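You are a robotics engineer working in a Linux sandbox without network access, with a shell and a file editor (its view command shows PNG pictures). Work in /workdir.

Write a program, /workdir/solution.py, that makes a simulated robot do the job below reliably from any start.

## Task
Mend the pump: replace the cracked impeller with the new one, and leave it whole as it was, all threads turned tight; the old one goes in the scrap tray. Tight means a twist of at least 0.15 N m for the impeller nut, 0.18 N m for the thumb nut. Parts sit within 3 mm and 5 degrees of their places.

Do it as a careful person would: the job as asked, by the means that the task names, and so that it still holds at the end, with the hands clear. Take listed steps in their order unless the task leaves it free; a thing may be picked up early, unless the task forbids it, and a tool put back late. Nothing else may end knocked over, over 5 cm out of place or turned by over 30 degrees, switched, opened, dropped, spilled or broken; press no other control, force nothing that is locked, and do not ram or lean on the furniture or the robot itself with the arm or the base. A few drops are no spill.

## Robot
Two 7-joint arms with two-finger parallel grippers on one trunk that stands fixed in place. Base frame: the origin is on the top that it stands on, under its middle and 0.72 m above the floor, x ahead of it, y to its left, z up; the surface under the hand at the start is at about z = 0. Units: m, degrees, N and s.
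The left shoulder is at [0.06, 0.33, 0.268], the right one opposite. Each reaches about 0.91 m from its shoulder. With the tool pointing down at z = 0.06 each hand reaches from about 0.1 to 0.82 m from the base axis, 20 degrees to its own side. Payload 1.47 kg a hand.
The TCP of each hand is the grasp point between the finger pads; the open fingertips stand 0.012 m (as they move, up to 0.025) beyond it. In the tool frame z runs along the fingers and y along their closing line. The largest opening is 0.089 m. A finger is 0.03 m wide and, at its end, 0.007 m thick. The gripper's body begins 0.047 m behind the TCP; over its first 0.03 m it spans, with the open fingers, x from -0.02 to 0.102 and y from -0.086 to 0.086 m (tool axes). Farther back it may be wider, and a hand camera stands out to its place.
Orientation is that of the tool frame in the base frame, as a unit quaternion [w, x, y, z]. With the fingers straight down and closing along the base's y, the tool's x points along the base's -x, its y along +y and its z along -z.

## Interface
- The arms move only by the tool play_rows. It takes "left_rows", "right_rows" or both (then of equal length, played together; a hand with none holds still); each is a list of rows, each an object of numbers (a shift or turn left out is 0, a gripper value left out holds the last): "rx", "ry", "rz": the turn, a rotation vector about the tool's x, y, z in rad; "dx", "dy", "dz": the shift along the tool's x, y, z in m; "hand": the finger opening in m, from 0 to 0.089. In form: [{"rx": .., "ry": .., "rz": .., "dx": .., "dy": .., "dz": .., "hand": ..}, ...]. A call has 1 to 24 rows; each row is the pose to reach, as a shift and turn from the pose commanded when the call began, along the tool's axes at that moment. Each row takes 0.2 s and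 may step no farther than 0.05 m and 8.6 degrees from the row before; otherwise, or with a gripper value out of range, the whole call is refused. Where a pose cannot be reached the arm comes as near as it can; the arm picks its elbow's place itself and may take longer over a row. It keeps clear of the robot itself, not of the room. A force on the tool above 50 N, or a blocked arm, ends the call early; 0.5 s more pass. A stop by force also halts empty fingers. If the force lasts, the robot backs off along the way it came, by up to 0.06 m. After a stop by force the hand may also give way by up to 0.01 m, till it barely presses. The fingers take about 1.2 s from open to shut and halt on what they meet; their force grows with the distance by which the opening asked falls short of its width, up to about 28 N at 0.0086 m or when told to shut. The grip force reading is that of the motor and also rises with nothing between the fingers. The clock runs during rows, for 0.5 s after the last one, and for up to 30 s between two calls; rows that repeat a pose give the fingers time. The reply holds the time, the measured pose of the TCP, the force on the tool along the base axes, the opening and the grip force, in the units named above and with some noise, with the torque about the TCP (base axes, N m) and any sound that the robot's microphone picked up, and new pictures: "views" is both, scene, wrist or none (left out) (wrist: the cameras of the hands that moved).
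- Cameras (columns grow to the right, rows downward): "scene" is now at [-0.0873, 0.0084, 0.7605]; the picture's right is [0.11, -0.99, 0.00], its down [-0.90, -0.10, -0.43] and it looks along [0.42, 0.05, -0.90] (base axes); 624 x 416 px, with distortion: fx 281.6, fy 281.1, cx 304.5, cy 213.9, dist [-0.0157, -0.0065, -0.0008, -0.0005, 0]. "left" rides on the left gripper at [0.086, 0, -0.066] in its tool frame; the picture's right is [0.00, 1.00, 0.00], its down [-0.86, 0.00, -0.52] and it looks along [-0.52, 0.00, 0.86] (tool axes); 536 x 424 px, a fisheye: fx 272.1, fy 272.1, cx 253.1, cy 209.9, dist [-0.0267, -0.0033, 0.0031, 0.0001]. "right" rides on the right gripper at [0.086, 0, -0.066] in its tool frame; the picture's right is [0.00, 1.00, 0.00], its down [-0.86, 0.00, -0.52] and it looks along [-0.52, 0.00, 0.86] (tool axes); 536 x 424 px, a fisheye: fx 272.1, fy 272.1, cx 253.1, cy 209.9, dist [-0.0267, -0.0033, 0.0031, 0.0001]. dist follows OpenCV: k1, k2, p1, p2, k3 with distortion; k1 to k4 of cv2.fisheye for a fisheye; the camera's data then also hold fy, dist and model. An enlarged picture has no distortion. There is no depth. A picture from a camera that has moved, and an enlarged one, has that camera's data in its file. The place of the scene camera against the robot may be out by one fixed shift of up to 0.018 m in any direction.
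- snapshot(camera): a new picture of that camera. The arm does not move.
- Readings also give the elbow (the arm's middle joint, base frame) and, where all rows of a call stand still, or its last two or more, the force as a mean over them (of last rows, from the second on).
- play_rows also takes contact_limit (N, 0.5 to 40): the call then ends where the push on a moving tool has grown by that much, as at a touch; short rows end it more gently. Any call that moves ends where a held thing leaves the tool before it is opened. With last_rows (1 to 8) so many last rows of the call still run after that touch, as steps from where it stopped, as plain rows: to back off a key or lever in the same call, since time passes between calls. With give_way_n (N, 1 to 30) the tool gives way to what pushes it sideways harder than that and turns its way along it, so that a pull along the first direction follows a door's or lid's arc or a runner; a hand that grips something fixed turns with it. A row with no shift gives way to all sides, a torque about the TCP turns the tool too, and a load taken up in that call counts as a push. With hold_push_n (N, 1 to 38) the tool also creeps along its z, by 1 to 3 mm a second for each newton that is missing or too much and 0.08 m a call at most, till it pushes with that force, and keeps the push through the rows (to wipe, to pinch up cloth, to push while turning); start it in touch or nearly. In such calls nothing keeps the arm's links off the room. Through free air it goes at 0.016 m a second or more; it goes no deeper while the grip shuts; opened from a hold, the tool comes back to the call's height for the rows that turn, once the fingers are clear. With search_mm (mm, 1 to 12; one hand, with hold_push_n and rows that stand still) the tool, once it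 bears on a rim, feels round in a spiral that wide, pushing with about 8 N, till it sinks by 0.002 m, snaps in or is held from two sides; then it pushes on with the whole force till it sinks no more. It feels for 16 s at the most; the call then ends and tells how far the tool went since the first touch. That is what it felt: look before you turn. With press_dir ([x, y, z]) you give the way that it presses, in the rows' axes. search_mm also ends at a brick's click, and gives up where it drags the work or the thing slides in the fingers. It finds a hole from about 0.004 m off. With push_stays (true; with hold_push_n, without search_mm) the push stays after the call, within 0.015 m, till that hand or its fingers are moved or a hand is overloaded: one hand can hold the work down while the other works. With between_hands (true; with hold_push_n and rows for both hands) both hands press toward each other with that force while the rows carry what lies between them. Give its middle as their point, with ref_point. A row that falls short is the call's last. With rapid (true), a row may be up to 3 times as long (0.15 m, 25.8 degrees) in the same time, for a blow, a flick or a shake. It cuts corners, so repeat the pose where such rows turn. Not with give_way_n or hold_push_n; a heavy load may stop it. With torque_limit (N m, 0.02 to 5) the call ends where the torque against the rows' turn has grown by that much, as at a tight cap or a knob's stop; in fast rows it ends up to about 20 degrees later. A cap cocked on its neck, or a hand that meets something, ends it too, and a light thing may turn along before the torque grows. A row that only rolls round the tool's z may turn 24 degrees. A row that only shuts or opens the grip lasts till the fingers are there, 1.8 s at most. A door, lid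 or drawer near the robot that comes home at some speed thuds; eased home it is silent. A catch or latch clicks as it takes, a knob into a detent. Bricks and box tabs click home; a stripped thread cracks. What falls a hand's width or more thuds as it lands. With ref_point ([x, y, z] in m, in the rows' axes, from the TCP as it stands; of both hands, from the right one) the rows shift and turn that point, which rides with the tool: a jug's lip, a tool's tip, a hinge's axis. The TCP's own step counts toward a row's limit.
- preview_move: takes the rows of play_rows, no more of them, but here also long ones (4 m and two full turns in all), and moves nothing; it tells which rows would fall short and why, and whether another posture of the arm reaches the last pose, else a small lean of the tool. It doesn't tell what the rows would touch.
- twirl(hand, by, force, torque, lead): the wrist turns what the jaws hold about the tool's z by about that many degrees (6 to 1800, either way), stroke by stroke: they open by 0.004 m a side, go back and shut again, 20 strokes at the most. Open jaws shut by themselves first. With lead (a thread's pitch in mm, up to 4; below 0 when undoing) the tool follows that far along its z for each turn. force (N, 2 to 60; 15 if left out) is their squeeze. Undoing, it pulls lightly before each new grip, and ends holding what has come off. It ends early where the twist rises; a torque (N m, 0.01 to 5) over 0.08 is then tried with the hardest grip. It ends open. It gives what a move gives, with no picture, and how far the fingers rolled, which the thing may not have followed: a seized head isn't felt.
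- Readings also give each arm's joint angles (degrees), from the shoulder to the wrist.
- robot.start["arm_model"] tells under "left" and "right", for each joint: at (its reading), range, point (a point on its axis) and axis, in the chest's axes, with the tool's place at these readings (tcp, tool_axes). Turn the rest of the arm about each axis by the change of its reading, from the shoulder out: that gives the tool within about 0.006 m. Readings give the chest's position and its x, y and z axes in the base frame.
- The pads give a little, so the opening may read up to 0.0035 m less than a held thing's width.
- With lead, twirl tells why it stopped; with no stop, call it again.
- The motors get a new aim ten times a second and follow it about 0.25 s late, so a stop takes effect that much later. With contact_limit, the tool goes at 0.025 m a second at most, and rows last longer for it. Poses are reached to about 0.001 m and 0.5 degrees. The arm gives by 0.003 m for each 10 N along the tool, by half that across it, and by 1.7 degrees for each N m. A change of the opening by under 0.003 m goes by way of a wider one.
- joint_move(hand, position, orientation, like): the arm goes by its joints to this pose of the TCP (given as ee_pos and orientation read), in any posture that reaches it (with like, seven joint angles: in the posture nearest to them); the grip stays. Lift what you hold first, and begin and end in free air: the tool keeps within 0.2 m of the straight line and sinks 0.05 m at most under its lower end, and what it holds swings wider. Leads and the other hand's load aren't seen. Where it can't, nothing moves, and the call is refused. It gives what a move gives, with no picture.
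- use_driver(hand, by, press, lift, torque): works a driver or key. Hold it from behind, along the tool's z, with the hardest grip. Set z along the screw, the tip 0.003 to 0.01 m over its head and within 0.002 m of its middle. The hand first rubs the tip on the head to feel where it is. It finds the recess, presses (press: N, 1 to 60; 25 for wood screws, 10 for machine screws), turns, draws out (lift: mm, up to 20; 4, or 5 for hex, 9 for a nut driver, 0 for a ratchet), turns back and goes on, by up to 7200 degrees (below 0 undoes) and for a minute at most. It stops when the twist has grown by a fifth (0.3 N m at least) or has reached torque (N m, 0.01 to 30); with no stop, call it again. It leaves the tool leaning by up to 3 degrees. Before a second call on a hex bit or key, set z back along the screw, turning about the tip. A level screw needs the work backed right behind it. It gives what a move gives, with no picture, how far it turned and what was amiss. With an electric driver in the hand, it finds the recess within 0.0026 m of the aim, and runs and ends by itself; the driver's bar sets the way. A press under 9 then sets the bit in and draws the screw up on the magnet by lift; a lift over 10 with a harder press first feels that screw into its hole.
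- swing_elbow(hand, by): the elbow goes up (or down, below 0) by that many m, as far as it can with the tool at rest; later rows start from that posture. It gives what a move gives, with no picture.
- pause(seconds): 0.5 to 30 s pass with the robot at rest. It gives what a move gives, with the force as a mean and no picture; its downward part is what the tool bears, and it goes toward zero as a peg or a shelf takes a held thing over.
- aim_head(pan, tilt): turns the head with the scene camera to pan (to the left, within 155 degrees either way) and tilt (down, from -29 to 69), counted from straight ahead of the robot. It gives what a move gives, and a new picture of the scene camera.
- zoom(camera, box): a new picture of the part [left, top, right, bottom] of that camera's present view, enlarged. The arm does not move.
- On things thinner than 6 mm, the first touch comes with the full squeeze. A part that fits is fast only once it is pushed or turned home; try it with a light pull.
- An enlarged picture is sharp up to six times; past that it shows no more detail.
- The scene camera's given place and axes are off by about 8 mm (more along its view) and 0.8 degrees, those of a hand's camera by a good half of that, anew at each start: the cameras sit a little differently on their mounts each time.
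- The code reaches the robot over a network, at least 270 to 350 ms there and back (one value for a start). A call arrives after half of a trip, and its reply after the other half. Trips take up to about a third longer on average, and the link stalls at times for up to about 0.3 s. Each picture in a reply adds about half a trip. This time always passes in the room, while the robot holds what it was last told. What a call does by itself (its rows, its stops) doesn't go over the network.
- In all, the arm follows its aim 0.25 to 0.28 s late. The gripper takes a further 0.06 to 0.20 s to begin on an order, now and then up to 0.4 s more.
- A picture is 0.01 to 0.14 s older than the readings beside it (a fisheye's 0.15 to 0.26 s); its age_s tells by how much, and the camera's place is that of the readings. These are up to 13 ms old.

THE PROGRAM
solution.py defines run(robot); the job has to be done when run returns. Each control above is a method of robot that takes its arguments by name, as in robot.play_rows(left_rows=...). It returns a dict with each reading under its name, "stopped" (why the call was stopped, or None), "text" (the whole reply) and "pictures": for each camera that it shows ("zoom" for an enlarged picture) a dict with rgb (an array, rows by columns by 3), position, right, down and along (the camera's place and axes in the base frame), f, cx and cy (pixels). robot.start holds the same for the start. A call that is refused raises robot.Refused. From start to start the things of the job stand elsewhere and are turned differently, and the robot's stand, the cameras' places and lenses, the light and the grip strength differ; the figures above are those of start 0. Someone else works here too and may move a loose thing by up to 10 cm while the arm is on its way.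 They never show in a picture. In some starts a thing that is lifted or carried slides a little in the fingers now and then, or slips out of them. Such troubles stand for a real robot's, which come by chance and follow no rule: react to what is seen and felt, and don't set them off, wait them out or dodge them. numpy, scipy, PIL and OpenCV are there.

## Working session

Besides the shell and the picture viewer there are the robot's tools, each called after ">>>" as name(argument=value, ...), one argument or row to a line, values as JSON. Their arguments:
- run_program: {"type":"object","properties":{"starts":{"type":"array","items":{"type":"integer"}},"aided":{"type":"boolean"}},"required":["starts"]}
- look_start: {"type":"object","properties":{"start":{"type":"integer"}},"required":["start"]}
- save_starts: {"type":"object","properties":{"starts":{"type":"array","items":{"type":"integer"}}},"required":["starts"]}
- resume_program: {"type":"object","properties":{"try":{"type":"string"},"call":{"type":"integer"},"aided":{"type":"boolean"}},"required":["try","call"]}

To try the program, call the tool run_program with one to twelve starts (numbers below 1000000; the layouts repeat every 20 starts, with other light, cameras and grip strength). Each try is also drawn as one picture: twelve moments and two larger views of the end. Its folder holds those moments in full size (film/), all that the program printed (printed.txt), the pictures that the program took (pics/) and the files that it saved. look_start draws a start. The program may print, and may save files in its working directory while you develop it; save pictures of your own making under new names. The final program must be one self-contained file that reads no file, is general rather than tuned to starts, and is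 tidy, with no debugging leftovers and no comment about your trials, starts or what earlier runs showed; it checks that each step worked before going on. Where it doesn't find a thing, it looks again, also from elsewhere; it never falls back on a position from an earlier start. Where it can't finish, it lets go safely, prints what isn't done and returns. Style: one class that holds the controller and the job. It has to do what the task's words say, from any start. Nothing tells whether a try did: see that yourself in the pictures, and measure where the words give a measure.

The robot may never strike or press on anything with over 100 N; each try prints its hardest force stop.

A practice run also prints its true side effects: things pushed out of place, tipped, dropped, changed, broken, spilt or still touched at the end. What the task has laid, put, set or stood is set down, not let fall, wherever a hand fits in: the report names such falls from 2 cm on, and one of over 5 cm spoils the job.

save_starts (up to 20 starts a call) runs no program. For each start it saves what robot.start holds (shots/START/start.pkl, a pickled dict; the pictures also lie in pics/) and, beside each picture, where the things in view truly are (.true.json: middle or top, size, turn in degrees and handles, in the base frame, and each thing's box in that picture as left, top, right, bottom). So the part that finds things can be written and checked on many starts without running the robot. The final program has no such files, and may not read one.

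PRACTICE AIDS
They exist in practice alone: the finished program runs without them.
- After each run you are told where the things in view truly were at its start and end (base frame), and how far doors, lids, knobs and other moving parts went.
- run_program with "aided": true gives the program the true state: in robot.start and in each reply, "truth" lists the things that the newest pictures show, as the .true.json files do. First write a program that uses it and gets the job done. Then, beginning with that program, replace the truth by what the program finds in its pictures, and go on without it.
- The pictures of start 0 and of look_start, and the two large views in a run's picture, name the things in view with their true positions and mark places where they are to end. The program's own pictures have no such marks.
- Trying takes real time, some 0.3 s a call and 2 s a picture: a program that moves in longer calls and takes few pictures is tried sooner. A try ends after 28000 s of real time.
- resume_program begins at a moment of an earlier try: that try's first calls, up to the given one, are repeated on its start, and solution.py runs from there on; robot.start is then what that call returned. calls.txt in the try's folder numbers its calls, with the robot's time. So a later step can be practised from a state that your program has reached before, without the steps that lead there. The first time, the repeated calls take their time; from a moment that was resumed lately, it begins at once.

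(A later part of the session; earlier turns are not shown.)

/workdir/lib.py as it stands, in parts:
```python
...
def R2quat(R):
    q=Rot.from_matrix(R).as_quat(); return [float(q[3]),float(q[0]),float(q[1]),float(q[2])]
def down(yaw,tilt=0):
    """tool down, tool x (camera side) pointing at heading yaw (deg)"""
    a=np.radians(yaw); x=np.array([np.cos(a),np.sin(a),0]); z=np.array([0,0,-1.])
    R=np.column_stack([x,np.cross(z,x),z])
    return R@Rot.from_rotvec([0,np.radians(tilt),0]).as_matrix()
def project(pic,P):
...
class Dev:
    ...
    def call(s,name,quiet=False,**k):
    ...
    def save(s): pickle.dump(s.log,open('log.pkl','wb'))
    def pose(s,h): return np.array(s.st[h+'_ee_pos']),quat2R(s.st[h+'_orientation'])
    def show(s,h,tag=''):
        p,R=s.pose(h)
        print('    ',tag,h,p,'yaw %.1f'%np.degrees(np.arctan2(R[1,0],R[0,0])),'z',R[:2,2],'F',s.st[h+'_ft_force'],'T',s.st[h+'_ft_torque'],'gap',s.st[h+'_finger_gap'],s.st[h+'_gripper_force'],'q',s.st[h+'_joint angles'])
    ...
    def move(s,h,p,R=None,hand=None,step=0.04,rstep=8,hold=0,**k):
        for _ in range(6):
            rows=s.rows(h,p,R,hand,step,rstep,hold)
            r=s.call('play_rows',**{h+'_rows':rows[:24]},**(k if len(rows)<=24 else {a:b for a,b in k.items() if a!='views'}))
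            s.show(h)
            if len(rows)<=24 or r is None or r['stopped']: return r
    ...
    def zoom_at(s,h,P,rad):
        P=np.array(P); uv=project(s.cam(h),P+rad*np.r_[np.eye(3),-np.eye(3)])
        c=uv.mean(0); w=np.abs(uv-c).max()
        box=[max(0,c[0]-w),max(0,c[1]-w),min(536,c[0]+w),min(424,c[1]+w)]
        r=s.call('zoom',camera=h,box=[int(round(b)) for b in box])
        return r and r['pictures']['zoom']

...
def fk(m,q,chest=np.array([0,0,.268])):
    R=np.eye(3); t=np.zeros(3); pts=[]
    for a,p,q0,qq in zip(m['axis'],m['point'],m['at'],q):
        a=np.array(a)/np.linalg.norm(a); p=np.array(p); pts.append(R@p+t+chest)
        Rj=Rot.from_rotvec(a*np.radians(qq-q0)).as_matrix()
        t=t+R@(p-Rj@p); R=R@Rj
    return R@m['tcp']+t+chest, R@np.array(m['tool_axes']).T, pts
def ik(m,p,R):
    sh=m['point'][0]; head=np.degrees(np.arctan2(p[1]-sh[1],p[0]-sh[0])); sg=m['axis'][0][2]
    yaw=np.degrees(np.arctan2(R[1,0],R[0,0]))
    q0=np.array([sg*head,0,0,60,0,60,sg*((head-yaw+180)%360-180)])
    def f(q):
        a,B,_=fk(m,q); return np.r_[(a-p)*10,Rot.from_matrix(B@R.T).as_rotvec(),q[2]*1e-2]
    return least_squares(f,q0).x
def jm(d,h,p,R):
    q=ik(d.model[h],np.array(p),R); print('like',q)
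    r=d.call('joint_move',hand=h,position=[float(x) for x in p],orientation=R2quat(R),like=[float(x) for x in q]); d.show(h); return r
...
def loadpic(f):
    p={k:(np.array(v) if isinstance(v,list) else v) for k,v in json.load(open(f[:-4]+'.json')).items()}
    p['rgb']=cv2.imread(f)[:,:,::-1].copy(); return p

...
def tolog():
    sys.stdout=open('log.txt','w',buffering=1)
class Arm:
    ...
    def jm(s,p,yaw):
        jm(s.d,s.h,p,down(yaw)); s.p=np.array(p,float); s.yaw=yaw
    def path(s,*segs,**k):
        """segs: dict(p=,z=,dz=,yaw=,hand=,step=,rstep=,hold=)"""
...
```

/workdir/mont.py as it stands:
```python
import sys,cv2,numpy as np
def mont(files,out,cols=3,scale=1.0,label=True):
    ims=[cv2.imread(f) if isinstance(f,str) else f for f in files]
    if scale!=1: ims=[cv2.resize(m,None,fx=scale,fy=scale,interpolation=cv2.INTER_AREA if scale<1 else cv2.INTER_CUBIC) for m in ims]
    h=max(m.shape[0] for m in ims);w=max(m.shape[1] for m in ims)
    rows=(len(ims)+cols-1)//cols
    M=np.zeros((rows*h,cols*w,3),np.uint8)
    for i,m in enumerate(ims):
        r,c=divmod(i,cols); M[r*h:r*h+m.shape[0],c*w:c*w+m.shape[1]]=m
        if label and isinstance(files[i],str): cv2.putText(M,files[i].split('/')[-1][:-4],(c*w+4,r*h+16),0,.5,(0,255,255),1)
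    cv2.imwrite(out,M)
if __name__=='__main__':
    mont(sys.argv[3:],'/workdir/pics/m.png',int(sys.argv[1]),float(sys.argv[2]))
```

View /workdir/pics/m.png

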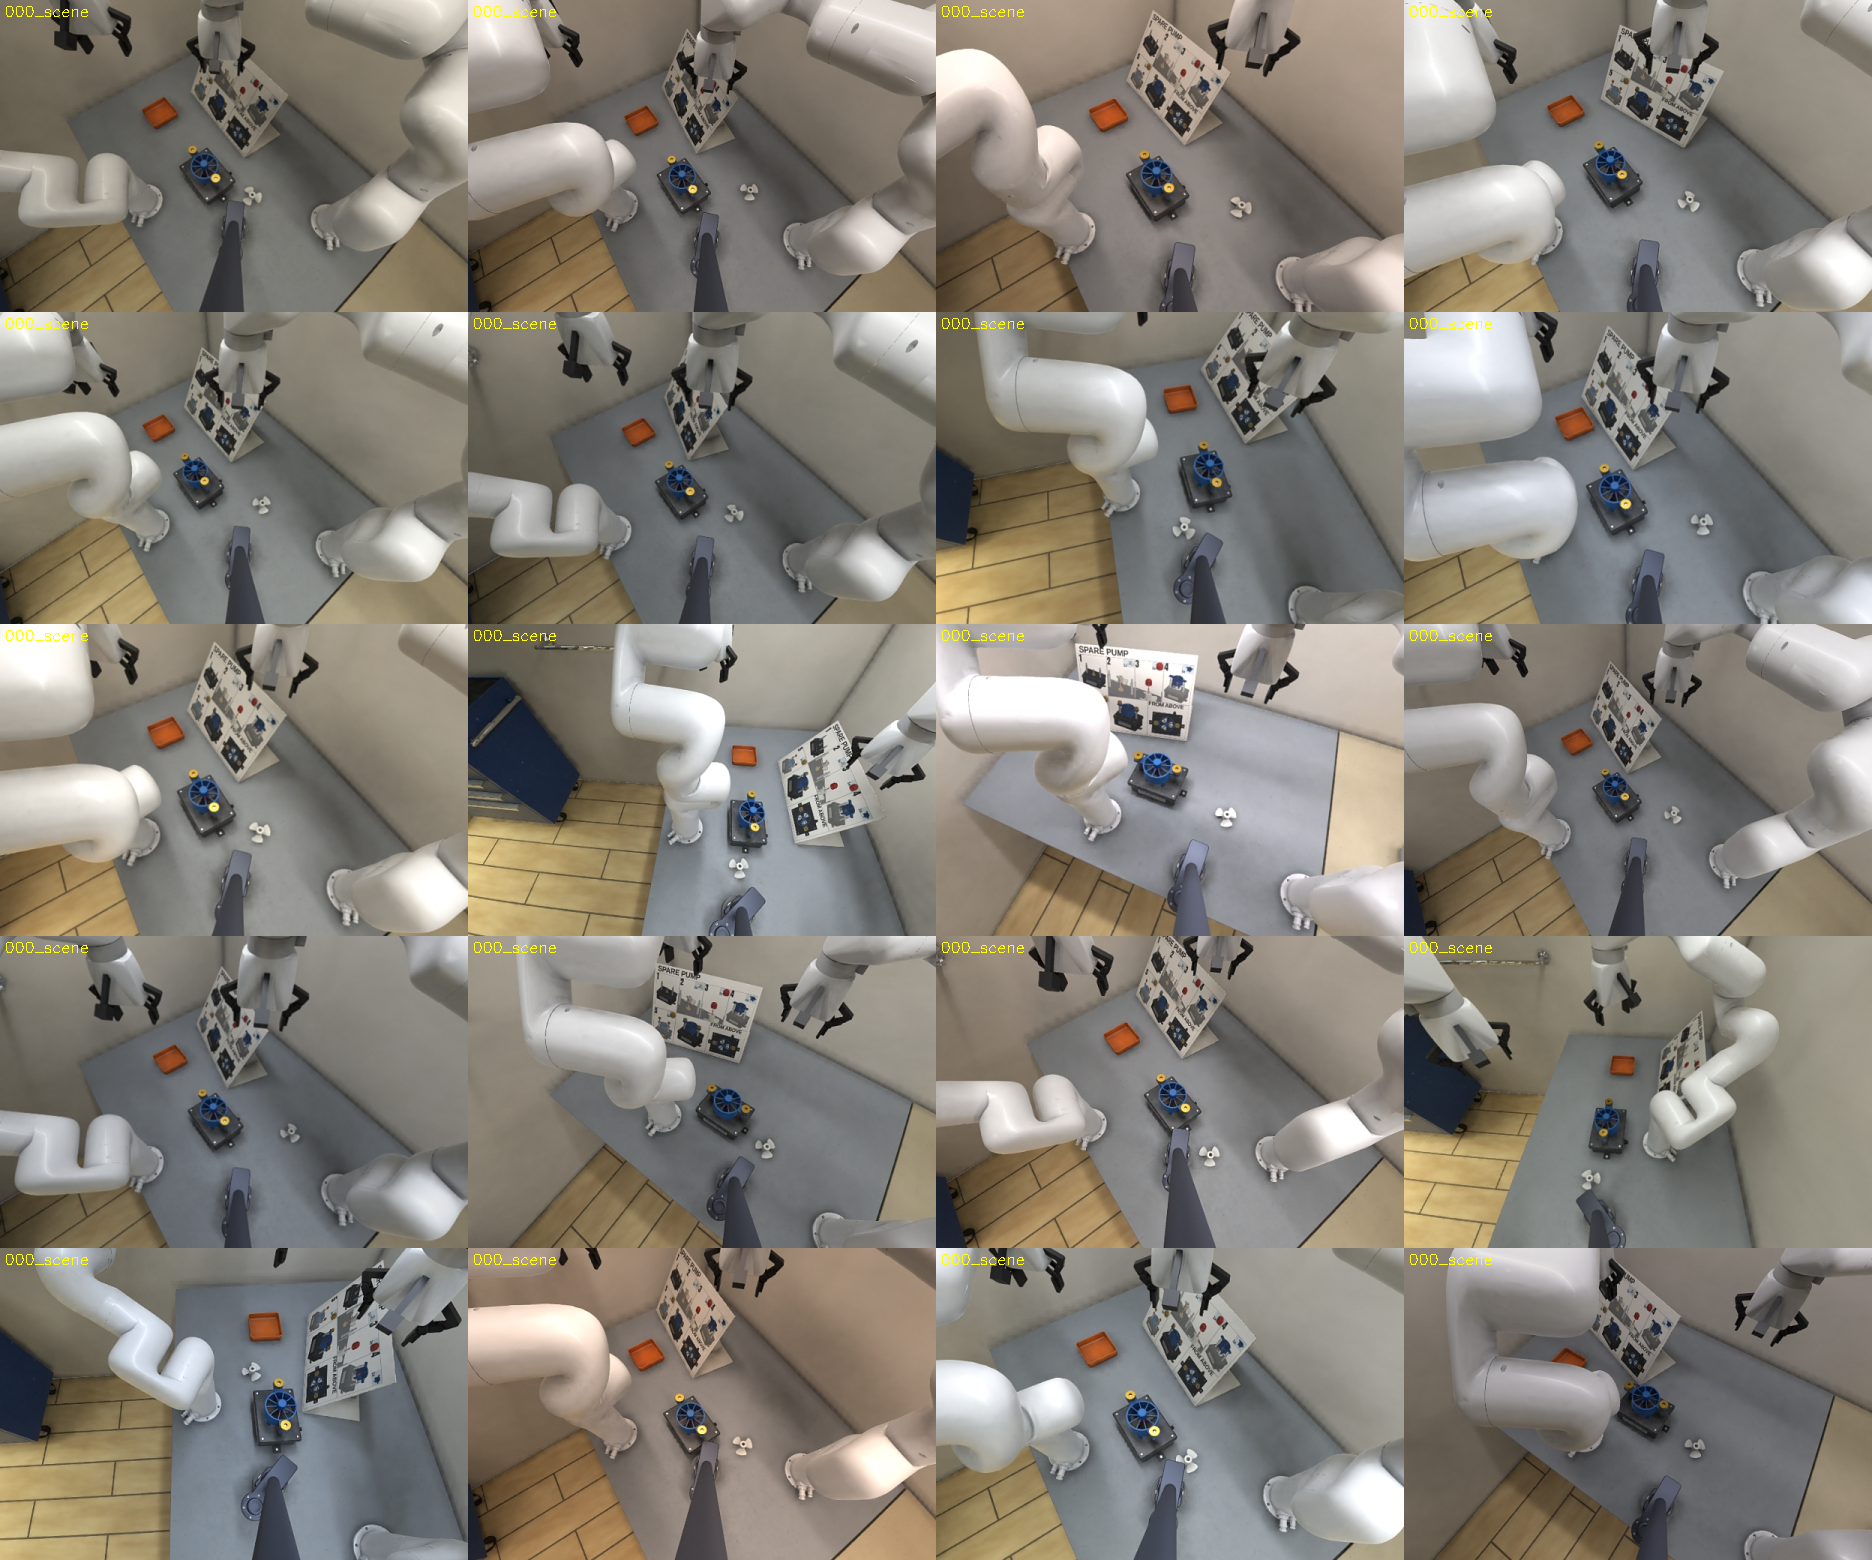

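```bash
cd /workdir && ls runs/010_start3 runs/010_start3/film runs/010_start3/pics runs/009_start3/pics runs/007_start3/pics runs/006_start3/pics runs/005_start3/pics | tr '\n' ' ' | sed 's/[0-9_a-z]*\.json//g; s/[0-9_a-z]*\.true//g' | tr -s ' .'; python3 mont.py 3 0.8 $(ls runs/010_start3/film/*.* | head -6)
```

```text
runs/005_start3/pics: 000_left.png 000_right.png 000_scene.png 006_right.png 006_scene.png 007_zoom.png 009_zoom.png 012_zoom.png 015_zoom.png 018_zoom.png 021_zoom.png 024_zoom.png 027_zoom.png 030_zoom.png 033_zoom.png runs/006_start3/pics: 000_left.png 000_right.png 000_scene.png 055_right.png 056_zoom.png runs/007_start3/pics: 000_left.png 000_right.png 000_scene.png 006_zoom.png 053_zoom.png 054_zoom.png 061_zoom.png 067_zoom.png 109_zoom.png 111_zoom.png 116_zoom.png 122_zoom.png 126_right.png 132_zoom.png 135_zoom.png 136_zoom.png runs/009_start3/pics: 138_zoom.png 143_zoom.png 181_zoom.png 182_zoom.png 188_zoom.png 191_zoom.png 193_zoom.png 195_zoom.png 200_zoom.png 203_zoom.png 207_zoom.png 211_zoom.png 213_zoom.png 216_zoom.png 218_zoom.png 220_zoom.png 224_zoom.png 226_zoom.png 227_zoom.png runs/010_start3: calls.txt film film.png log.pkl log.txt pics printed.txt solution.py runs/010_start3/film: 00_258s.png 01_287s.png 02_304s.png 03_344s.png 04_386s.png 05_428s.png 06_452s.png 07_504s.png 08_561s.png 09_626s.png 10_660s.png 11_722s.png runs/010_start3/pics: 228_zoom.png 238_zoom.png 242_zoom.png 302_zoom.png 310_zoom.png 311_zoom.png 313_zoom.png 
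```

View /workdir/pics/m.png

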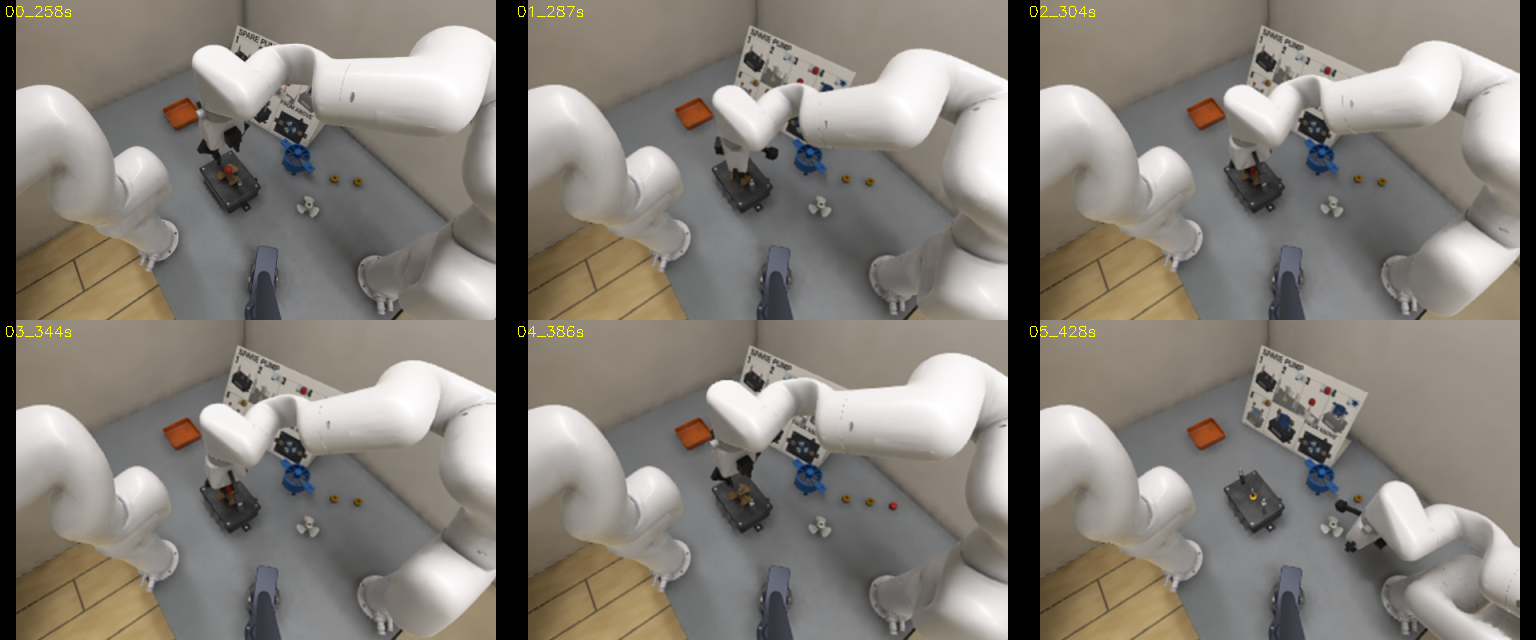

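```bash
cd /workdir && python3 mont.py 8 0.45 runs/007_start3/pics/*zoom.png runs/007_start3/pics/126_right.png runs/009_start3/pics/*zoom.png runs/010_start3/pics/*zoom.png
```

```text
(no output)
```

View /workdir/pics/m.png

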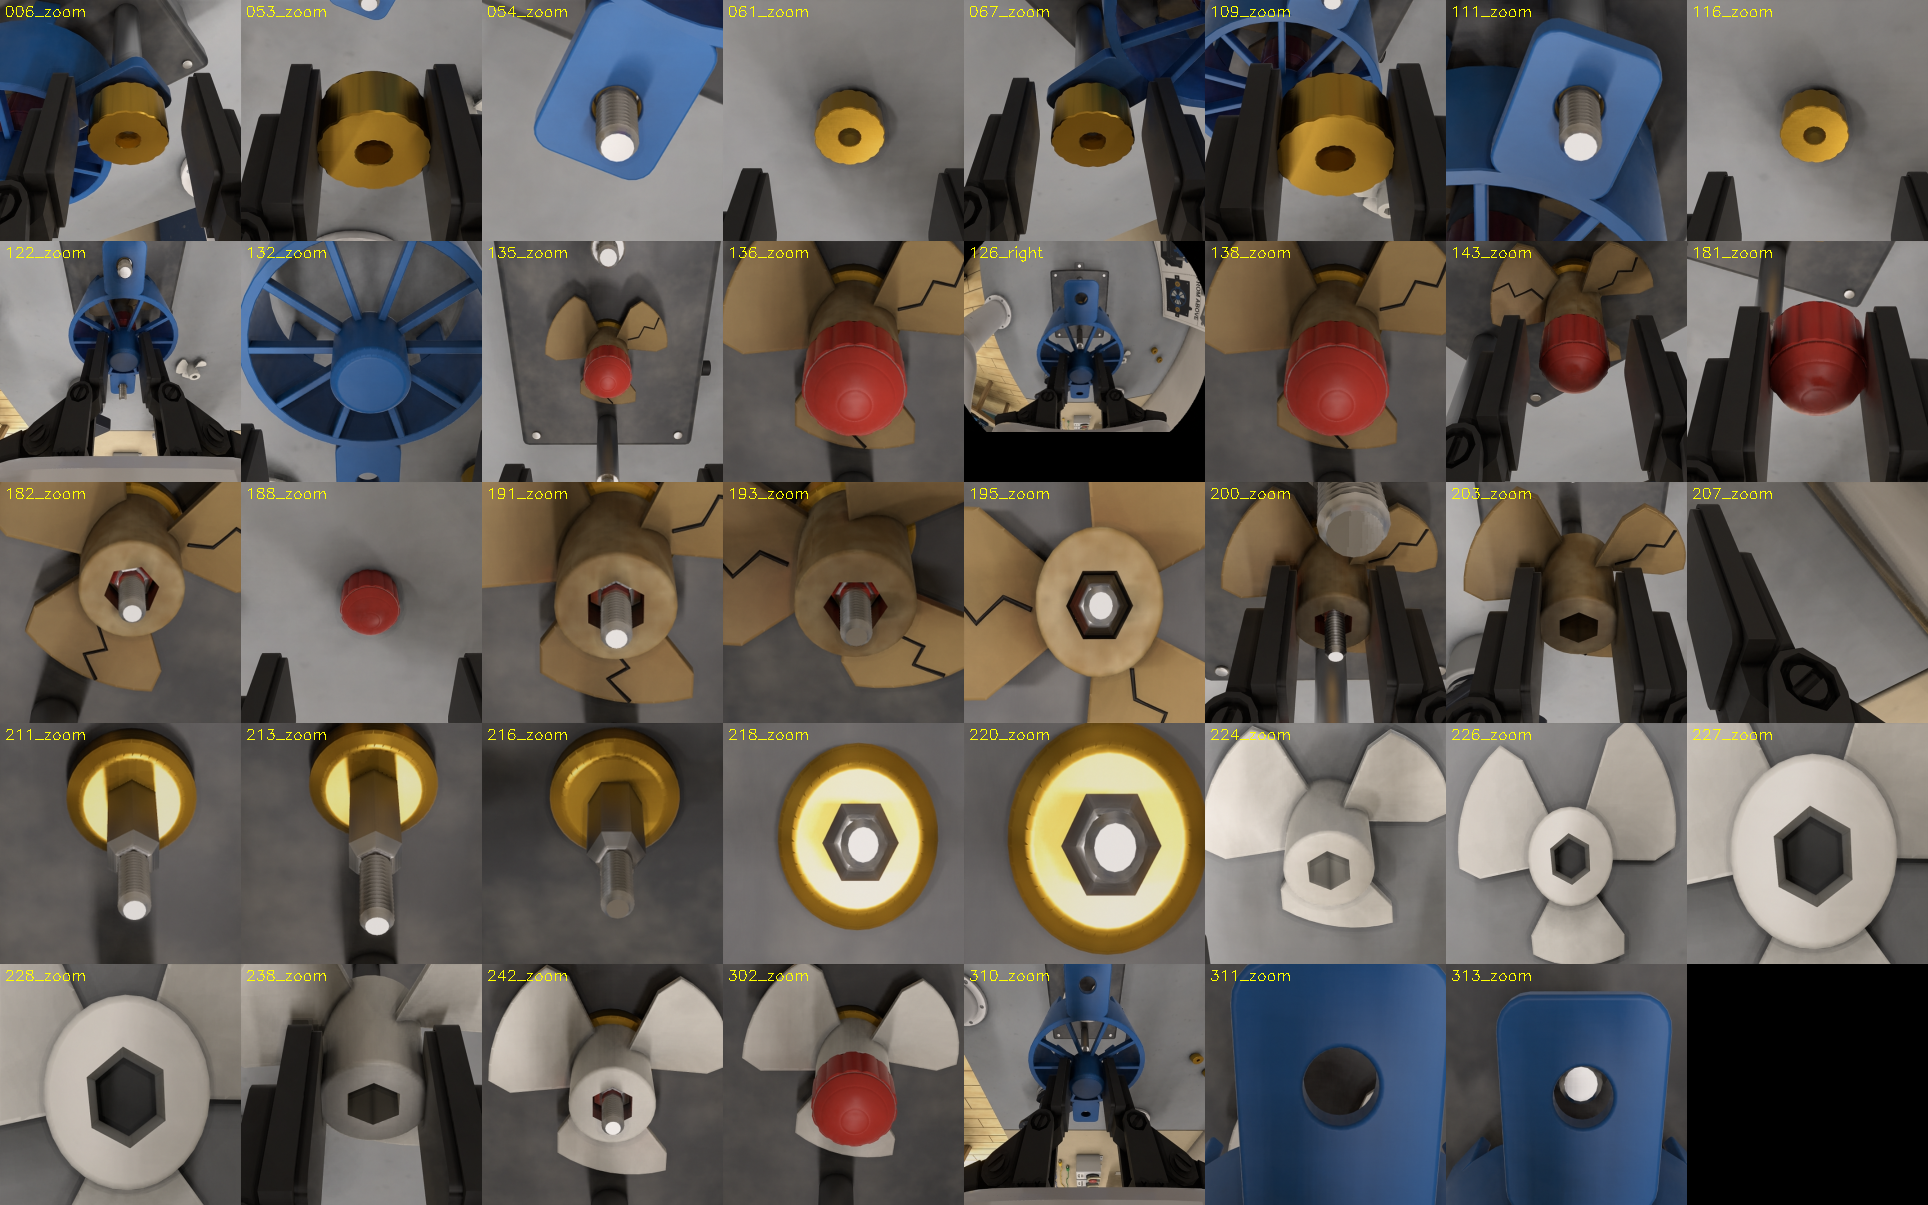

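```bash
cd /workdir && python3 - <<'E'
from lib import *
S=pickle.load(open('shots/3/start.pkl','rb'))
print([k for k in S])
for h in('left','right'):
    m=S['arm_model'][h]; print(h,m['range'])
    for q in ([0]*7,[0,0,0,90,0,90,0],[0,0,0,170,0,80,0],[0,-10,0,170,0,90,0],[0,-10,0,170,0,0,0],[30,0,0,90,0,90,0],[0,0,30,90,0,90,0],[0,0,0,90,0,90,30]):
        p,R,pts=fk(m,q); print(q,p,'x',R[:,0].round(2),'z',R[:,2].round(2),'elbow',pts[3].round(3),'wrist',pts[5].round(3))
m=S['arm_model']['right']
for z in(.03,.12,.25,.35,.45):
    print(z,[ (r,ik(m,np.array([.06+r,-.33,z]),down(0))[[1,3,5]].round(0).tolist()) for r in(.2,.25,.3,.4,.55,.68)])
print({k:(v if k!='rgb' else 0) for k,v in S['pictures']['right'].items()})
for i in range(20):
    S=pickle.load(open(f'shots/{i}/start.pkl','rb')); print(i,S['left_joint angles'],S['right_joint angles'])
E
grep -h -i "short" runs/00[346]*/printed.txt runs/00*/log.txt | cut -c1-400 | head -12; grep -h "joint_move" runs/010_start3/calls.txt | head -3 | cut -c1-200; head -12 runs/010_start3/calls.txt | cut -c1-120
```

```text
['stopped', 'text', 'time_s', 'left_ee_pos', 'left_orientation', 'left_ft_force', 'left_ft_torque', 'left_finger_gap', 'left_gripper_force', 'left_joint angles', 'left_elbow', 'right_ee_pos', 'right_orientation', 'right_ft_force', 'right_ft_torque', 'right_finger_gap', 'right_gripper_force', 'right_joint angles', 'right_elbow', 'chest position', 'chest axes', 'head pan, tilt', 'pictures', 'arm_model']
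left [[-175.0, 175.0], [-116.0, 118.0], [-175.0, 175.0], [-3.0, 181.0], [-175.0, 175.0], [-95.0, 178.0], [-175.0, 175.0]]
[0, 0, 0, 0, 0, 0, 0] [-0.0407  0.3299  1.1504] x [-1.  0.  0.] z [ 0. -0.  1.] elbow [0.113 0.33  0.561] wrist [0.035 0.33  0.904]
[0, 0, 0, 90, 0, 90, 0] [0.531  0.33   0.3917] x [ 1. -0. -0.] z [-0.  0. -1.] elbow [0.113 0.33  0.561] wrist [0.455 0.33  0.638]
[0, 0, 0, 170, 0, 80, 0] [0.0424 0.33   0.0814] x [ 0.34 -0.   -0.94] z [-0.94  0.   -0.34] elbow [0.113 0.33  0.561] wrist [0.248 0.33  0.237]
[0, -10, 0, 170, 0, 90, 0] [0.0449 0.33   0.1146] x [ 0.34 -0.   -0.94] z [-0.94  0.   -0.34] elbow [0.061 0.33  0.566] wrist [0.251 0.33  0.27 ]
[0, -10, 0, 170, 0, 0, 0] [0.4066 0.33   0.0644] x [0.94 0.   0.34] z [ 0.34 -0.   -0.94] elbow [0.061 0.33  0.566] wrist [0.251 0.33  0.27 ]
[30, 0, 0, 90, 0, 90, 0] [0.4679 0.0944 0.3917] x [ 0.87 -0.5  -0.  ] z [-0.  0. -1.] elbow [0.106 0.304 0.561] wrist [0.402 0.132 0.638]
[0, 0, 30, 90, 0, 90, 0] [0.4679 0.0945 0.3917] x [ 0.87 -0.5  -0.  ] z [-0.  0. -1.] elbow [0.106 0.304 0.561] wrist [0.402 0.132 0.638]
[0, 0, 0, 90, 0, 90, 30] [0.531  0.33   0.3917] x [ 0.87  0.5  -0.  ] z [-0.  0. -1.] elbow [0.113 0.33  0.561] wrist [0.455 0.33  0.638]
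right [[-175.0, 175.0], [-116.0, 118.0], [-175.0, 175.0], [-3.0, 181.0], [-175.0, 175.0], [-95.0, 178.0], [-175.0, 175.0]]
[0, 0, 0, 0, 0, 0, 0] [-0.0411 -0.33    1.1503] x [-1. -0.  0.] z [0. 0. 1.] elbow [ 0.112 -0.33   0.561] wrist [ 0.035 -0.33   0.904]
[0, 0, 0, 90, 0, 90, 0] [ 0.531  -0.33    0.3917] x [ 1. -0. -0.] z [-0. -0. -1.] elbow [ 0.112 -0.33   0.561] wrist [ 0.455 -0.33   0.639]
[0, 0, 0, 170, 0, 80, 0] [ 0.0423 -0.33    0.0813] x [ 0.34 -0.   -0.94] z [-0.94  0.   -0.34] elbow [ 0.112 -0.33   0.561] wrist [ 0.248 -0.33   0.237]
[0, -10, 0, 170, 0, 90, 0] [ 0.0448 -0.33    0.1145] x [ 0.34 -0.   -0.94] z [-0.94  0.   -0.34] elbow [ 0.061 -0.33   0.566] wrist [ 0.251 -0.33   0.27 ]
[0, -10, 0, 170, 0, 0, 0] [ 0.4066 -0.33    0.0644] x [ 0.94 -0.    0.34] z [ 0.34 -0.   -0.94] elbow [ 0.061 -0.33   0.566] wrist [ 0.251 -0.33   0.27 ]
[30, 0, 0, 90, 0, 90, 0] [ 0.4679 -0.0945  0.3917] x [ 0.87  0.5  -0.  ] z [-0. -0. -1.] elbow [ 0.105 -0.304  0.561] wrist [ 0.402 -0.133  0.639]
[0, 0, 30, 90, 0, 90, 0] [ 0.4679 -0.0945  0.3917] x [ 0.87  0.5  -0.  ] z [-0. -0. -1.] elbow [ 0.105 -0.304  0.561] wrist [ 0.402 -0.132  0.639]
[0, 0, 0, 90, 0, 90, 30] [ 0.531  -0.33    0.3917] x [ 0.87 -0.5  -0.  ] z [-0. -0. -1.] elbow [ 0.112 -0.33   0.561] wrist [ 0.455 -0.33   0.639]
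0.03 [(0.2, [-29.0, 183.0, 26.0]), (0.25, [-15.0, 173.0, 22.0]), (0.3, [-6.0, 164.0, 22.0]), (0.4, [10.0, 144.0, 27.0]), (0.55, [31.0, 109.0, 39.0]), (0.68, [56.0, 66.0, 58.0])]
0.12 [(0.2, [-55.0, 176.0, 58.0]), (0.25, [-37.0, 168.0, 49.0]), (0.3, [-24.0, 160.0, 44.0]), (0.4, [-4.0, 141.0, 43.0]), (0.55, [22.0, 107.0, 51.0]), (0.68, [49.0, 62.0, 69.0])]
0.25 [(0.2, [-59.0, 157.0, 83.0]), (0.25, [-47.0, 151.0, 76.0]), (0.3, [-35.0, 144.0, 70.0]), (0.4, [-14.0, 128.0, 66.0]), (0.55, [15.0, 95.0, 71.0]), (0.68, [53.0, 34.0, 93.0])]
0.35 [(0.2, [-54.0, 138.0, 96.0]), (0.25, [-44.0, 133.0, 91.0]), (0.3, [-34.0, 128.0, 87.0]), (0.4, [-15.0, 113.0, 83.0]), (0.55, [15.0, 78.0, 87.0]), (0.68, [51.0, 23.0, 99.0])]
0.45 [(0.2, [-46.0, 116.0, 109.0]), (0.25, [-37.0, 112.0, 105.0]), (0.3, [-29.0, 107.0, 102.0]), (0.4, [-10.0, 91.0, 99.0]), (0.55, [27.0, 43.0, 110.0]), (0.68, [43.0, 23.0, 96.0])]
{'position': array([0.3044, 0.0123, 0.4749]), 'right': array([-0.0001,  1.    , -0.0005]), 'down': array([0.8561, 0.0004, 0.5168]), 'along': array([ 0.5168, -0.0004, -0.8561]), 'f': 272.1, 'cx': 253.1, 'cy': 209.9, 'fy': 272.1, 'dist': array([-0.0267, -0.0033,  0.0031,  0.0001]), 'model': 'fisheye', 'age_s': 0.19, 'rgb': 0}
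0 [71.3, -53.1, -31.3, 111.7, -27.1, 114.3, -140.7] [47.4, 8.4, 4.4, 87.8, -0.7, 83.8, -128.1]
1 [-54.1, -33.6, 17.8, 115.3, 9.8, 97.0, 142.1] [46.0, 6.1, 4.5, 92.0, -0.5, 81.8, -129.5]
2 [-75.8, -15.0, 10.1, 110.3, 2.6, 84.5, 113.7] [37.7, -6.0, 2.7, 91.6, 0.3, 94.4, -139.6]
3 [-53.5, -40.1, 20.4, 121.5, 13.1, 96.7, 143.9] [41.9, 2.0, 4.2, 84.9, -0.1, 93.1, -134.0]
4 [-58.4, -26.6, 25.3, 120.9, 11.1, 83.6, 143.3] [50.6, -4.0, 4.3, 94.1, 0.3, 89.9, -125.1]
5 [68.8, -43.8, -33.1, 109.0, -23.5, 108.3, -144.1] [49.5, -3.4, 4.8, 88.7, 0.3, 94.7, -125.7]
6 [-55.5, -28.7, 22.2, 110.5, 10.5, 96.3, 145.4] [51.1, -3.4, 4.2, 94.3, 0.2, 89.1, -124.7]
7 [-57.4, -41.8, 25.9, 110.9, 17.8, 107.1, 148.0] [50.5, -4.1, 4.2, 93.6, 0.3, 90.5, -125.3]
8 [-50.6, -39.9, 22.7, 120.3, 14.4, 97.0, 149.0] [41.5, 2.7, 5.5, 86.6, -0.3, 90.8, -133.0]
9 [-52.8, -17.7, 13.4, 98.8, 4.1, 98.4, 140.6] [33.4, 11.2, 8.7, 84.9, -1.7, 84.0, -137.9]
10 [-61.2, -27.0, 29.4, 111.7, 12.9, 92.2, 145.9] [42.2, 1.4, 4.6, 93.5, -0.1, 85.1, -133.1]
11 [-75.3, -17.5, 44.8, 96.7, 12.3, 95.7, 149.5] [25.2, 4.9, 12.1, 90.2, -1.0, 85.1, -142.6]
12 [68.3, -49.6, -33.4, 116.8, -25.8, 105.9, -142.4] [47.4, -6.7, 4.1, 88.8, 0.5, 97.9, -128.4]
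13 [-38.8, -33.0, 12.5, 115.3, 6.8, 97.0, 152.5] [47.1, 8.9, 4.9, 84.5, -0.8, 86.5, -128.0]
14 [53.4, -47.7, -18.3, 119.5, -14.0, 106.2, -143.1] [26.5, 6.6, 12.2, 87.8, -1.4, 85.7, -141.3]
15 [40.0, 2.3, 5.7, 81.6, -0.2, 96.1, -134.4] [73.7, -53.8, -36.4, 110.1, -31.6, 114.0, -143.8]
16 [70.1, -57.0, -31.7, 118.0, -28.3, 112.0, -139.9] [50.1, -4.2, 4.4, 93.2, 0.3, 91.0, -125.5]
17 [-63.3, -27.8, 33.4, 108.1, 14.9, 95.4, 148.4] [40.2, 0.9, 5.4, 87.7, -0.1, 91.4, -134.4]
18 [-39.0, -34.9, 17.9, 124.4, 10.1, 89.2, 155.7] [50.7, -1.2, 5.7, 89.5, 0.1, 91.7, -123.6]
19 [-52.5, -40.7, 20.5, 123.5, 13.3, 95.2, 144.6] [32.0, 10.4, 9.6, 86.1, -1.7, 83.6, -138.3]
[7] t=16.2 play_rows {'views': 'both'} stopped= None ['right hand out of reach, approached as far as the arm can: row 9 (row 9: the arm would meet the other arm; short by 0.006 m and 2.0 degrees)', "right joints allow a turn about the tool's z of: [0.0, 0.0]"]
[9] t=19.8 play_rows {'views': 'both'} stopped= None ['right hand out of reach, approached as far as the arm can: row 6 (row 6: joint 7 at its end (1 is at the shoulder); short by 0.003 m and 6.0 degrees)', "right joints allow a turn about the tool's z of: [30.0, 0.0]"]
[43] t=61.2 preview_move {} stopped= None ['right hand would fall short: row 18 (row 18: joint 1, 7 at its end (1 is at the shoulder); short by 0.002 m and 23.0 degrees; another posture of the arm reaches the last pose)']
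{'stopped': None, 'text': 'right hand would fall short: row 18 (row 18: joint 1, 7 at its end (1 is at the shoulder); short by 0.002 m and 23.0 degrees; another posture of the arm reaches the last pose)', 'right hand would fall short': 'row 18 (row 18: joint 1, 7 at its end (1 is at the shoulder); short by 0.002 m and 23.0 degrees; another posture of the arm reaches the last pose)', 'truth': [{'na
[43] t=59.8 preview_move {} stopped= None ['right hand would fall short: row 18 (row 18: joint 1, 7 at its end (1 is at the shoulder); short by 0.002 m and 23.0 degrees; another posture of the arm reaches the last pose)']
{'stopped': None, 'text': 'right hand would fall short: row 18 (row 18: joint 1, 7 at its end (1 is at the shoulder); short by 0.002 m and 23.0 degrees; another posture of the arm reaches the last pose)', 'right hand would fall short': 'row 18 (row 18: joint 1, 7 at its end (1 is at the shoulder); short by 0.002 m and 23.0 degrees; another posture of the arm reaches the last pose)', 'truth': [{'na
[43] t=59.1 preview_move {} stopped= None ['right hand would fall short: row 18 (row 18: joint 1, 7 at its end (1 is at the shoulder); short by 0.002 m and 23.0 degrees; another posture of the arm reaches the last pose)']
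{'stopped': None, 'text': 'right hand would fall short: row 18 (row 18: joint 1, 7 at its end (1 is at the shoulder); short by 0.002 m and 23.0 degrees; another posture of the arm reaches the last pose)', 'right hand would fall short': 'row 18 (row 18: joint 1, 7 at its end (1 is at the shoulder); short by 0.002 m and 23.0 degrees; another posture of the arm reaches the last pose)', 'truth': [{'na
1 3.7 s joint_move
2 7.4 s joint_move
40 109.0 s joint_move
1 3.7 s joint_move
2 7.4 s joint_move
3 10.6 s play_rows
4 12.3 s play_rows
5 12.6 s zoom
6 14.4 s play_rows
7 15.7 s play_rows
8 17.0 s play_rows
9 18.2 s play_rows
10 19.5 s play_rows
11 23.1 s play_rows
12 24.8 s play_rows
```

```bash
cd /workdir && python3 - <<'E'
from lib import *
from mont import mont
ims=[]
for i,c in((14,'right'),(14,'left'),(18,'right'),(6,'left'),(2,'left'),(15,'right')):
    p=loadpic(f'shots/{i}/pics/000_{c}.png'); im=cv2.resize(p['rgb'][:,:,::-1],None,fx=3,fy=3,interpolation=cv2.INTER_CUBIC)
    for z in(0,.1,.2,.3,.4):
        for x,col in((0,(0,0,255)),(.06,(0,255,0))):
            u=project(p,[x,0,z])[0]*3+1; cv2.circle(im,(int(u[0]),int(u[1])),3,col,-1)
    u=(project(p,[0,0,.15])[0]*3).astype(int); x0=np.clip(u[0]-300,0,1608-600); y0=np.clip(u[1]-300,0,1272-600)
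    ims.append(im[y0:y0+600,x0:x0+600])
mont(ims,'pics/m.png',3)
E
```

```text
(no output)
```

View /workdir/pics/m.png

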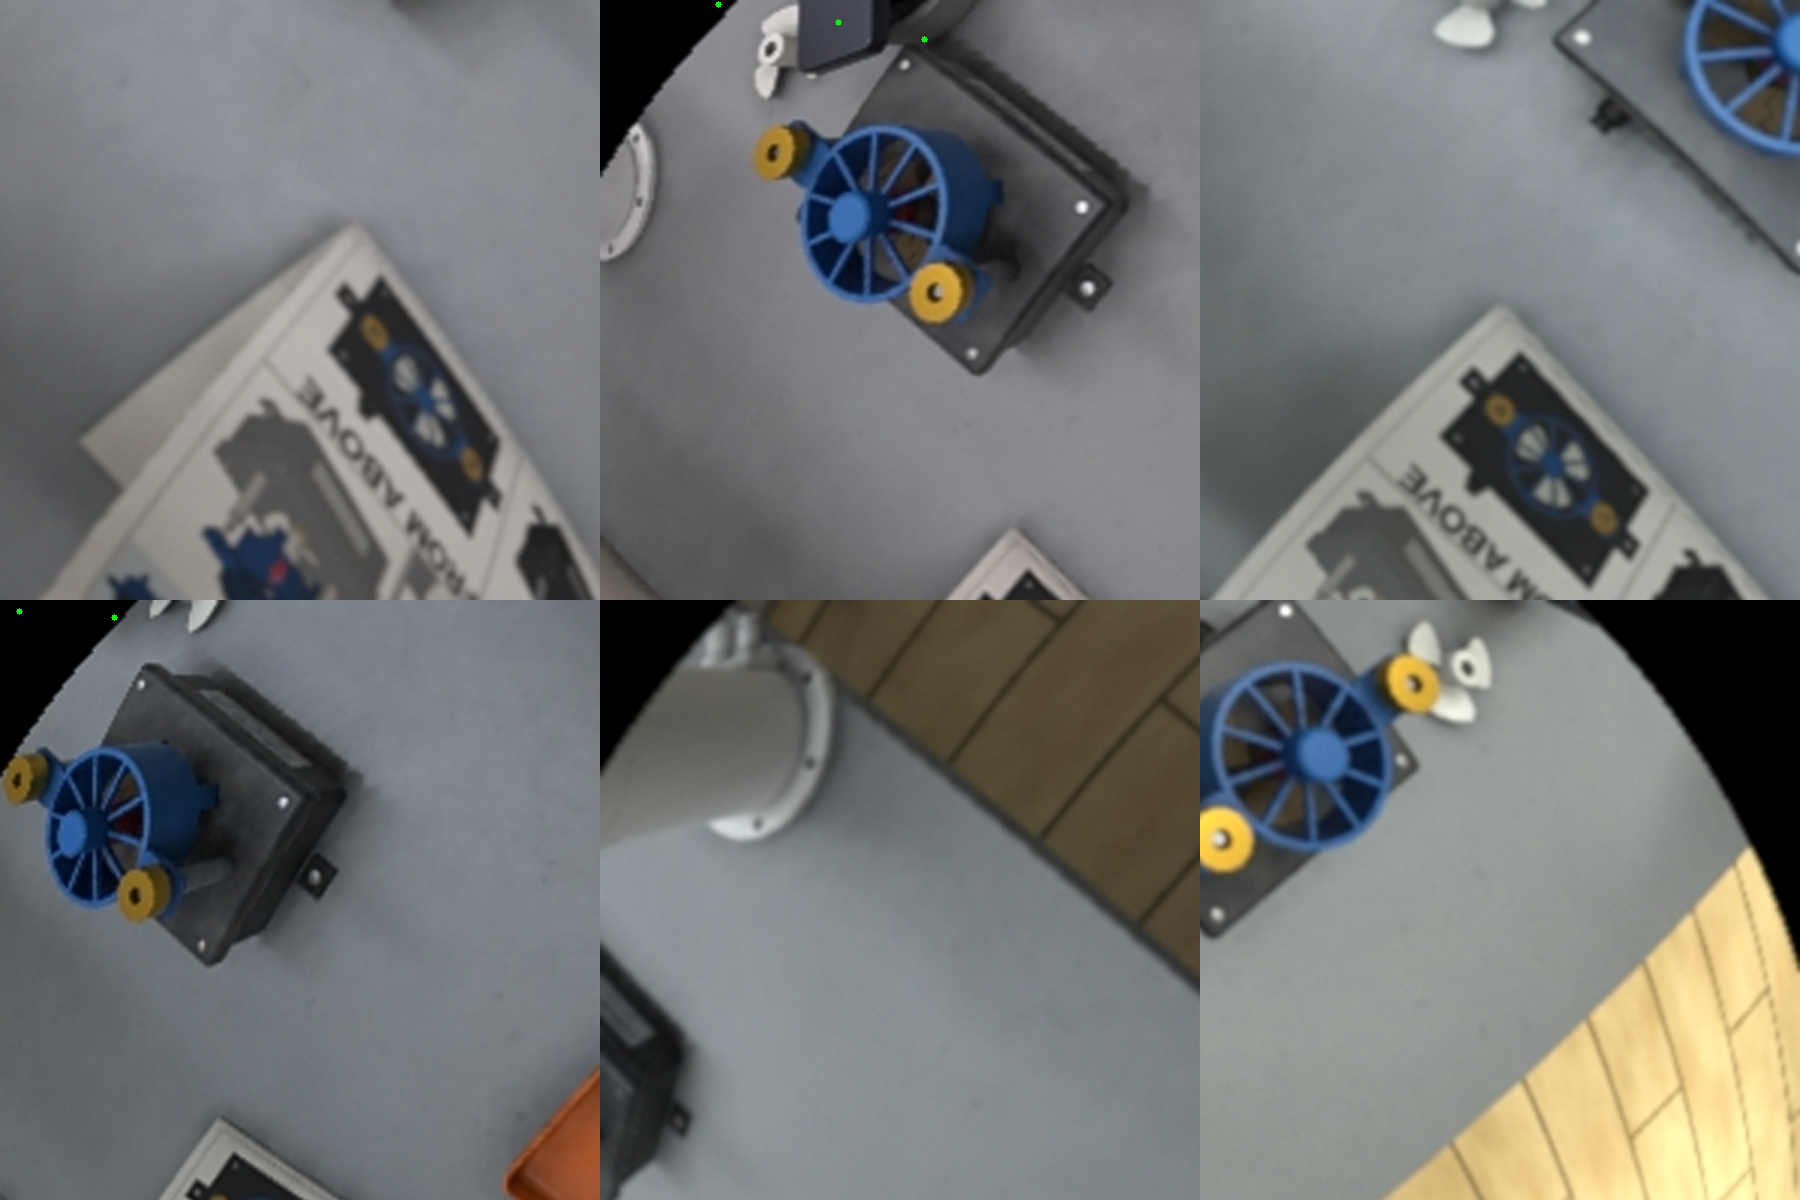

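```bash
cd /workdir && cat > solution.py <<'E'
import sys,time; sys.path.insert(0,'/workdir')
from lib import *
def park(d,h,pump):
    m=d.model[h]; sg=m['axis'][0][2]; b=np.array(m['point'][0][:2]); p,_=d.pose(h)
    ph=sg*np.degrees(np.arctan2(*(pump-b)[::-1])); hh=sg*np.degrees(np.arctan2(*(p[:2]-b)[::-1]))
    q=np.array([ph+45,0,hh-ph-45,10,0,80,d.st[h+'_joint angles'][6]])
    P,R,_=fk(m,q); print('park',h,q,P)
    d.call('joint_move',hand=h,position=P.tolist(),orientation=R2quat(R),like=q.tolist()); d.show(h)
def prev(d,h,dz,turn):
    n=int(abs(turn)/10)
    rows=[dict(dz=dz/2),dict(dz=dz)]+[dict(dz=dz,rz=float(-np.radians(turn*i/n))) for i in range(1,n+1)]
    d.call('preview_move',**{h+'_rows':rows})
def run(robot):
    tolog(); d=Dev(robot); d.model=robot.start['arm_model']
    T={t['name']:t for t in robot.start['truth']}
    c=np.array(T['impeller guard']['centre'][:2]); s=T['impeller guard']['yaw']+180
    far,near=('right','left') if c[1]>0 else ('left','right')
    base=np.array(d.model[far]['point'][0][:2]); head=lambda p: np.degrees(np.arctan2(p[1]-base[1],p[0]-base[0]))
    s=head(c)+(s-head(c)+90)%180-90; u=np.array([np.cos(np.radians(s)),np.sin(np.radians(s))])
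    try:
        d.call('aim_head',pan=0,tilt=-5)
        park(d,near,c); park(d,far,c)
        d.call('aim_head',pan=60*np.sign(c[1]),tilt=10)
        for pan in(60,0,-60): d.call('aim_head',pan=pan*np.sign(c[1]),tilt=62)
        jm(d,far,[*c,.45],down(head(c)))
        d.call('snapshot',camera=far); d.call('aim_head',pan=0,tilt=55)
        A,B=c+.063*u,c-.063*u
        for p,z,y,t in((c,.30,s,(A,B)),(c,.22,s+90,(A,B)),(c,.22,s,(A,B)),(c,.22,s-90,(A,B)),(A,.21,s-90,(A,)),(A,.21,head(A),(A,)),(B,.21,head(B),(B,)),(B,.21,s+90,(B,))):
            if jm(d,far,[*p,z],down(y)) is None: continue
            print('ERR',(d.pose(far)[0]-[*p,z])*1000)
            for P in t: d.zoom_at(far,[*P,.152],.028)
            if p is c and y==s:
                d.call('snapshot',camera=far)
            if y==head(p):
                prev(d,far,.043,165); prev(d,far,.043,-165)
                for zz in(.2,.195,.19,.185):
                    d.move(far,[*p,zz]); print('ERR',(d.pose(far)[0]-[*p,zz])*1000)
                d.move(far,[*p,.21])
        n=np.array(T['new impeller']['centre'][:2])
        y=head(n)+(np.degrees(np.arctan2(n[1],n[0]))-head(n)+180)%360-180; y=np.clip(y,head(n)-150,head(n)+150)
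        jm(d,far,[*c,.24],down(s)); 
        if jm(d,far,[*n,.22],down(y)):
            d.call('snapshot',camera=far); d.call('aim_head',pan=-30*np.sign(c[1]),tilt=62); d.zoom_at(far,[*n,.02],.05)
            prev(d,far,.176,120); prev(d,far,.176,-120)
    finally: d.save()
E
```

```text
(no output)
```

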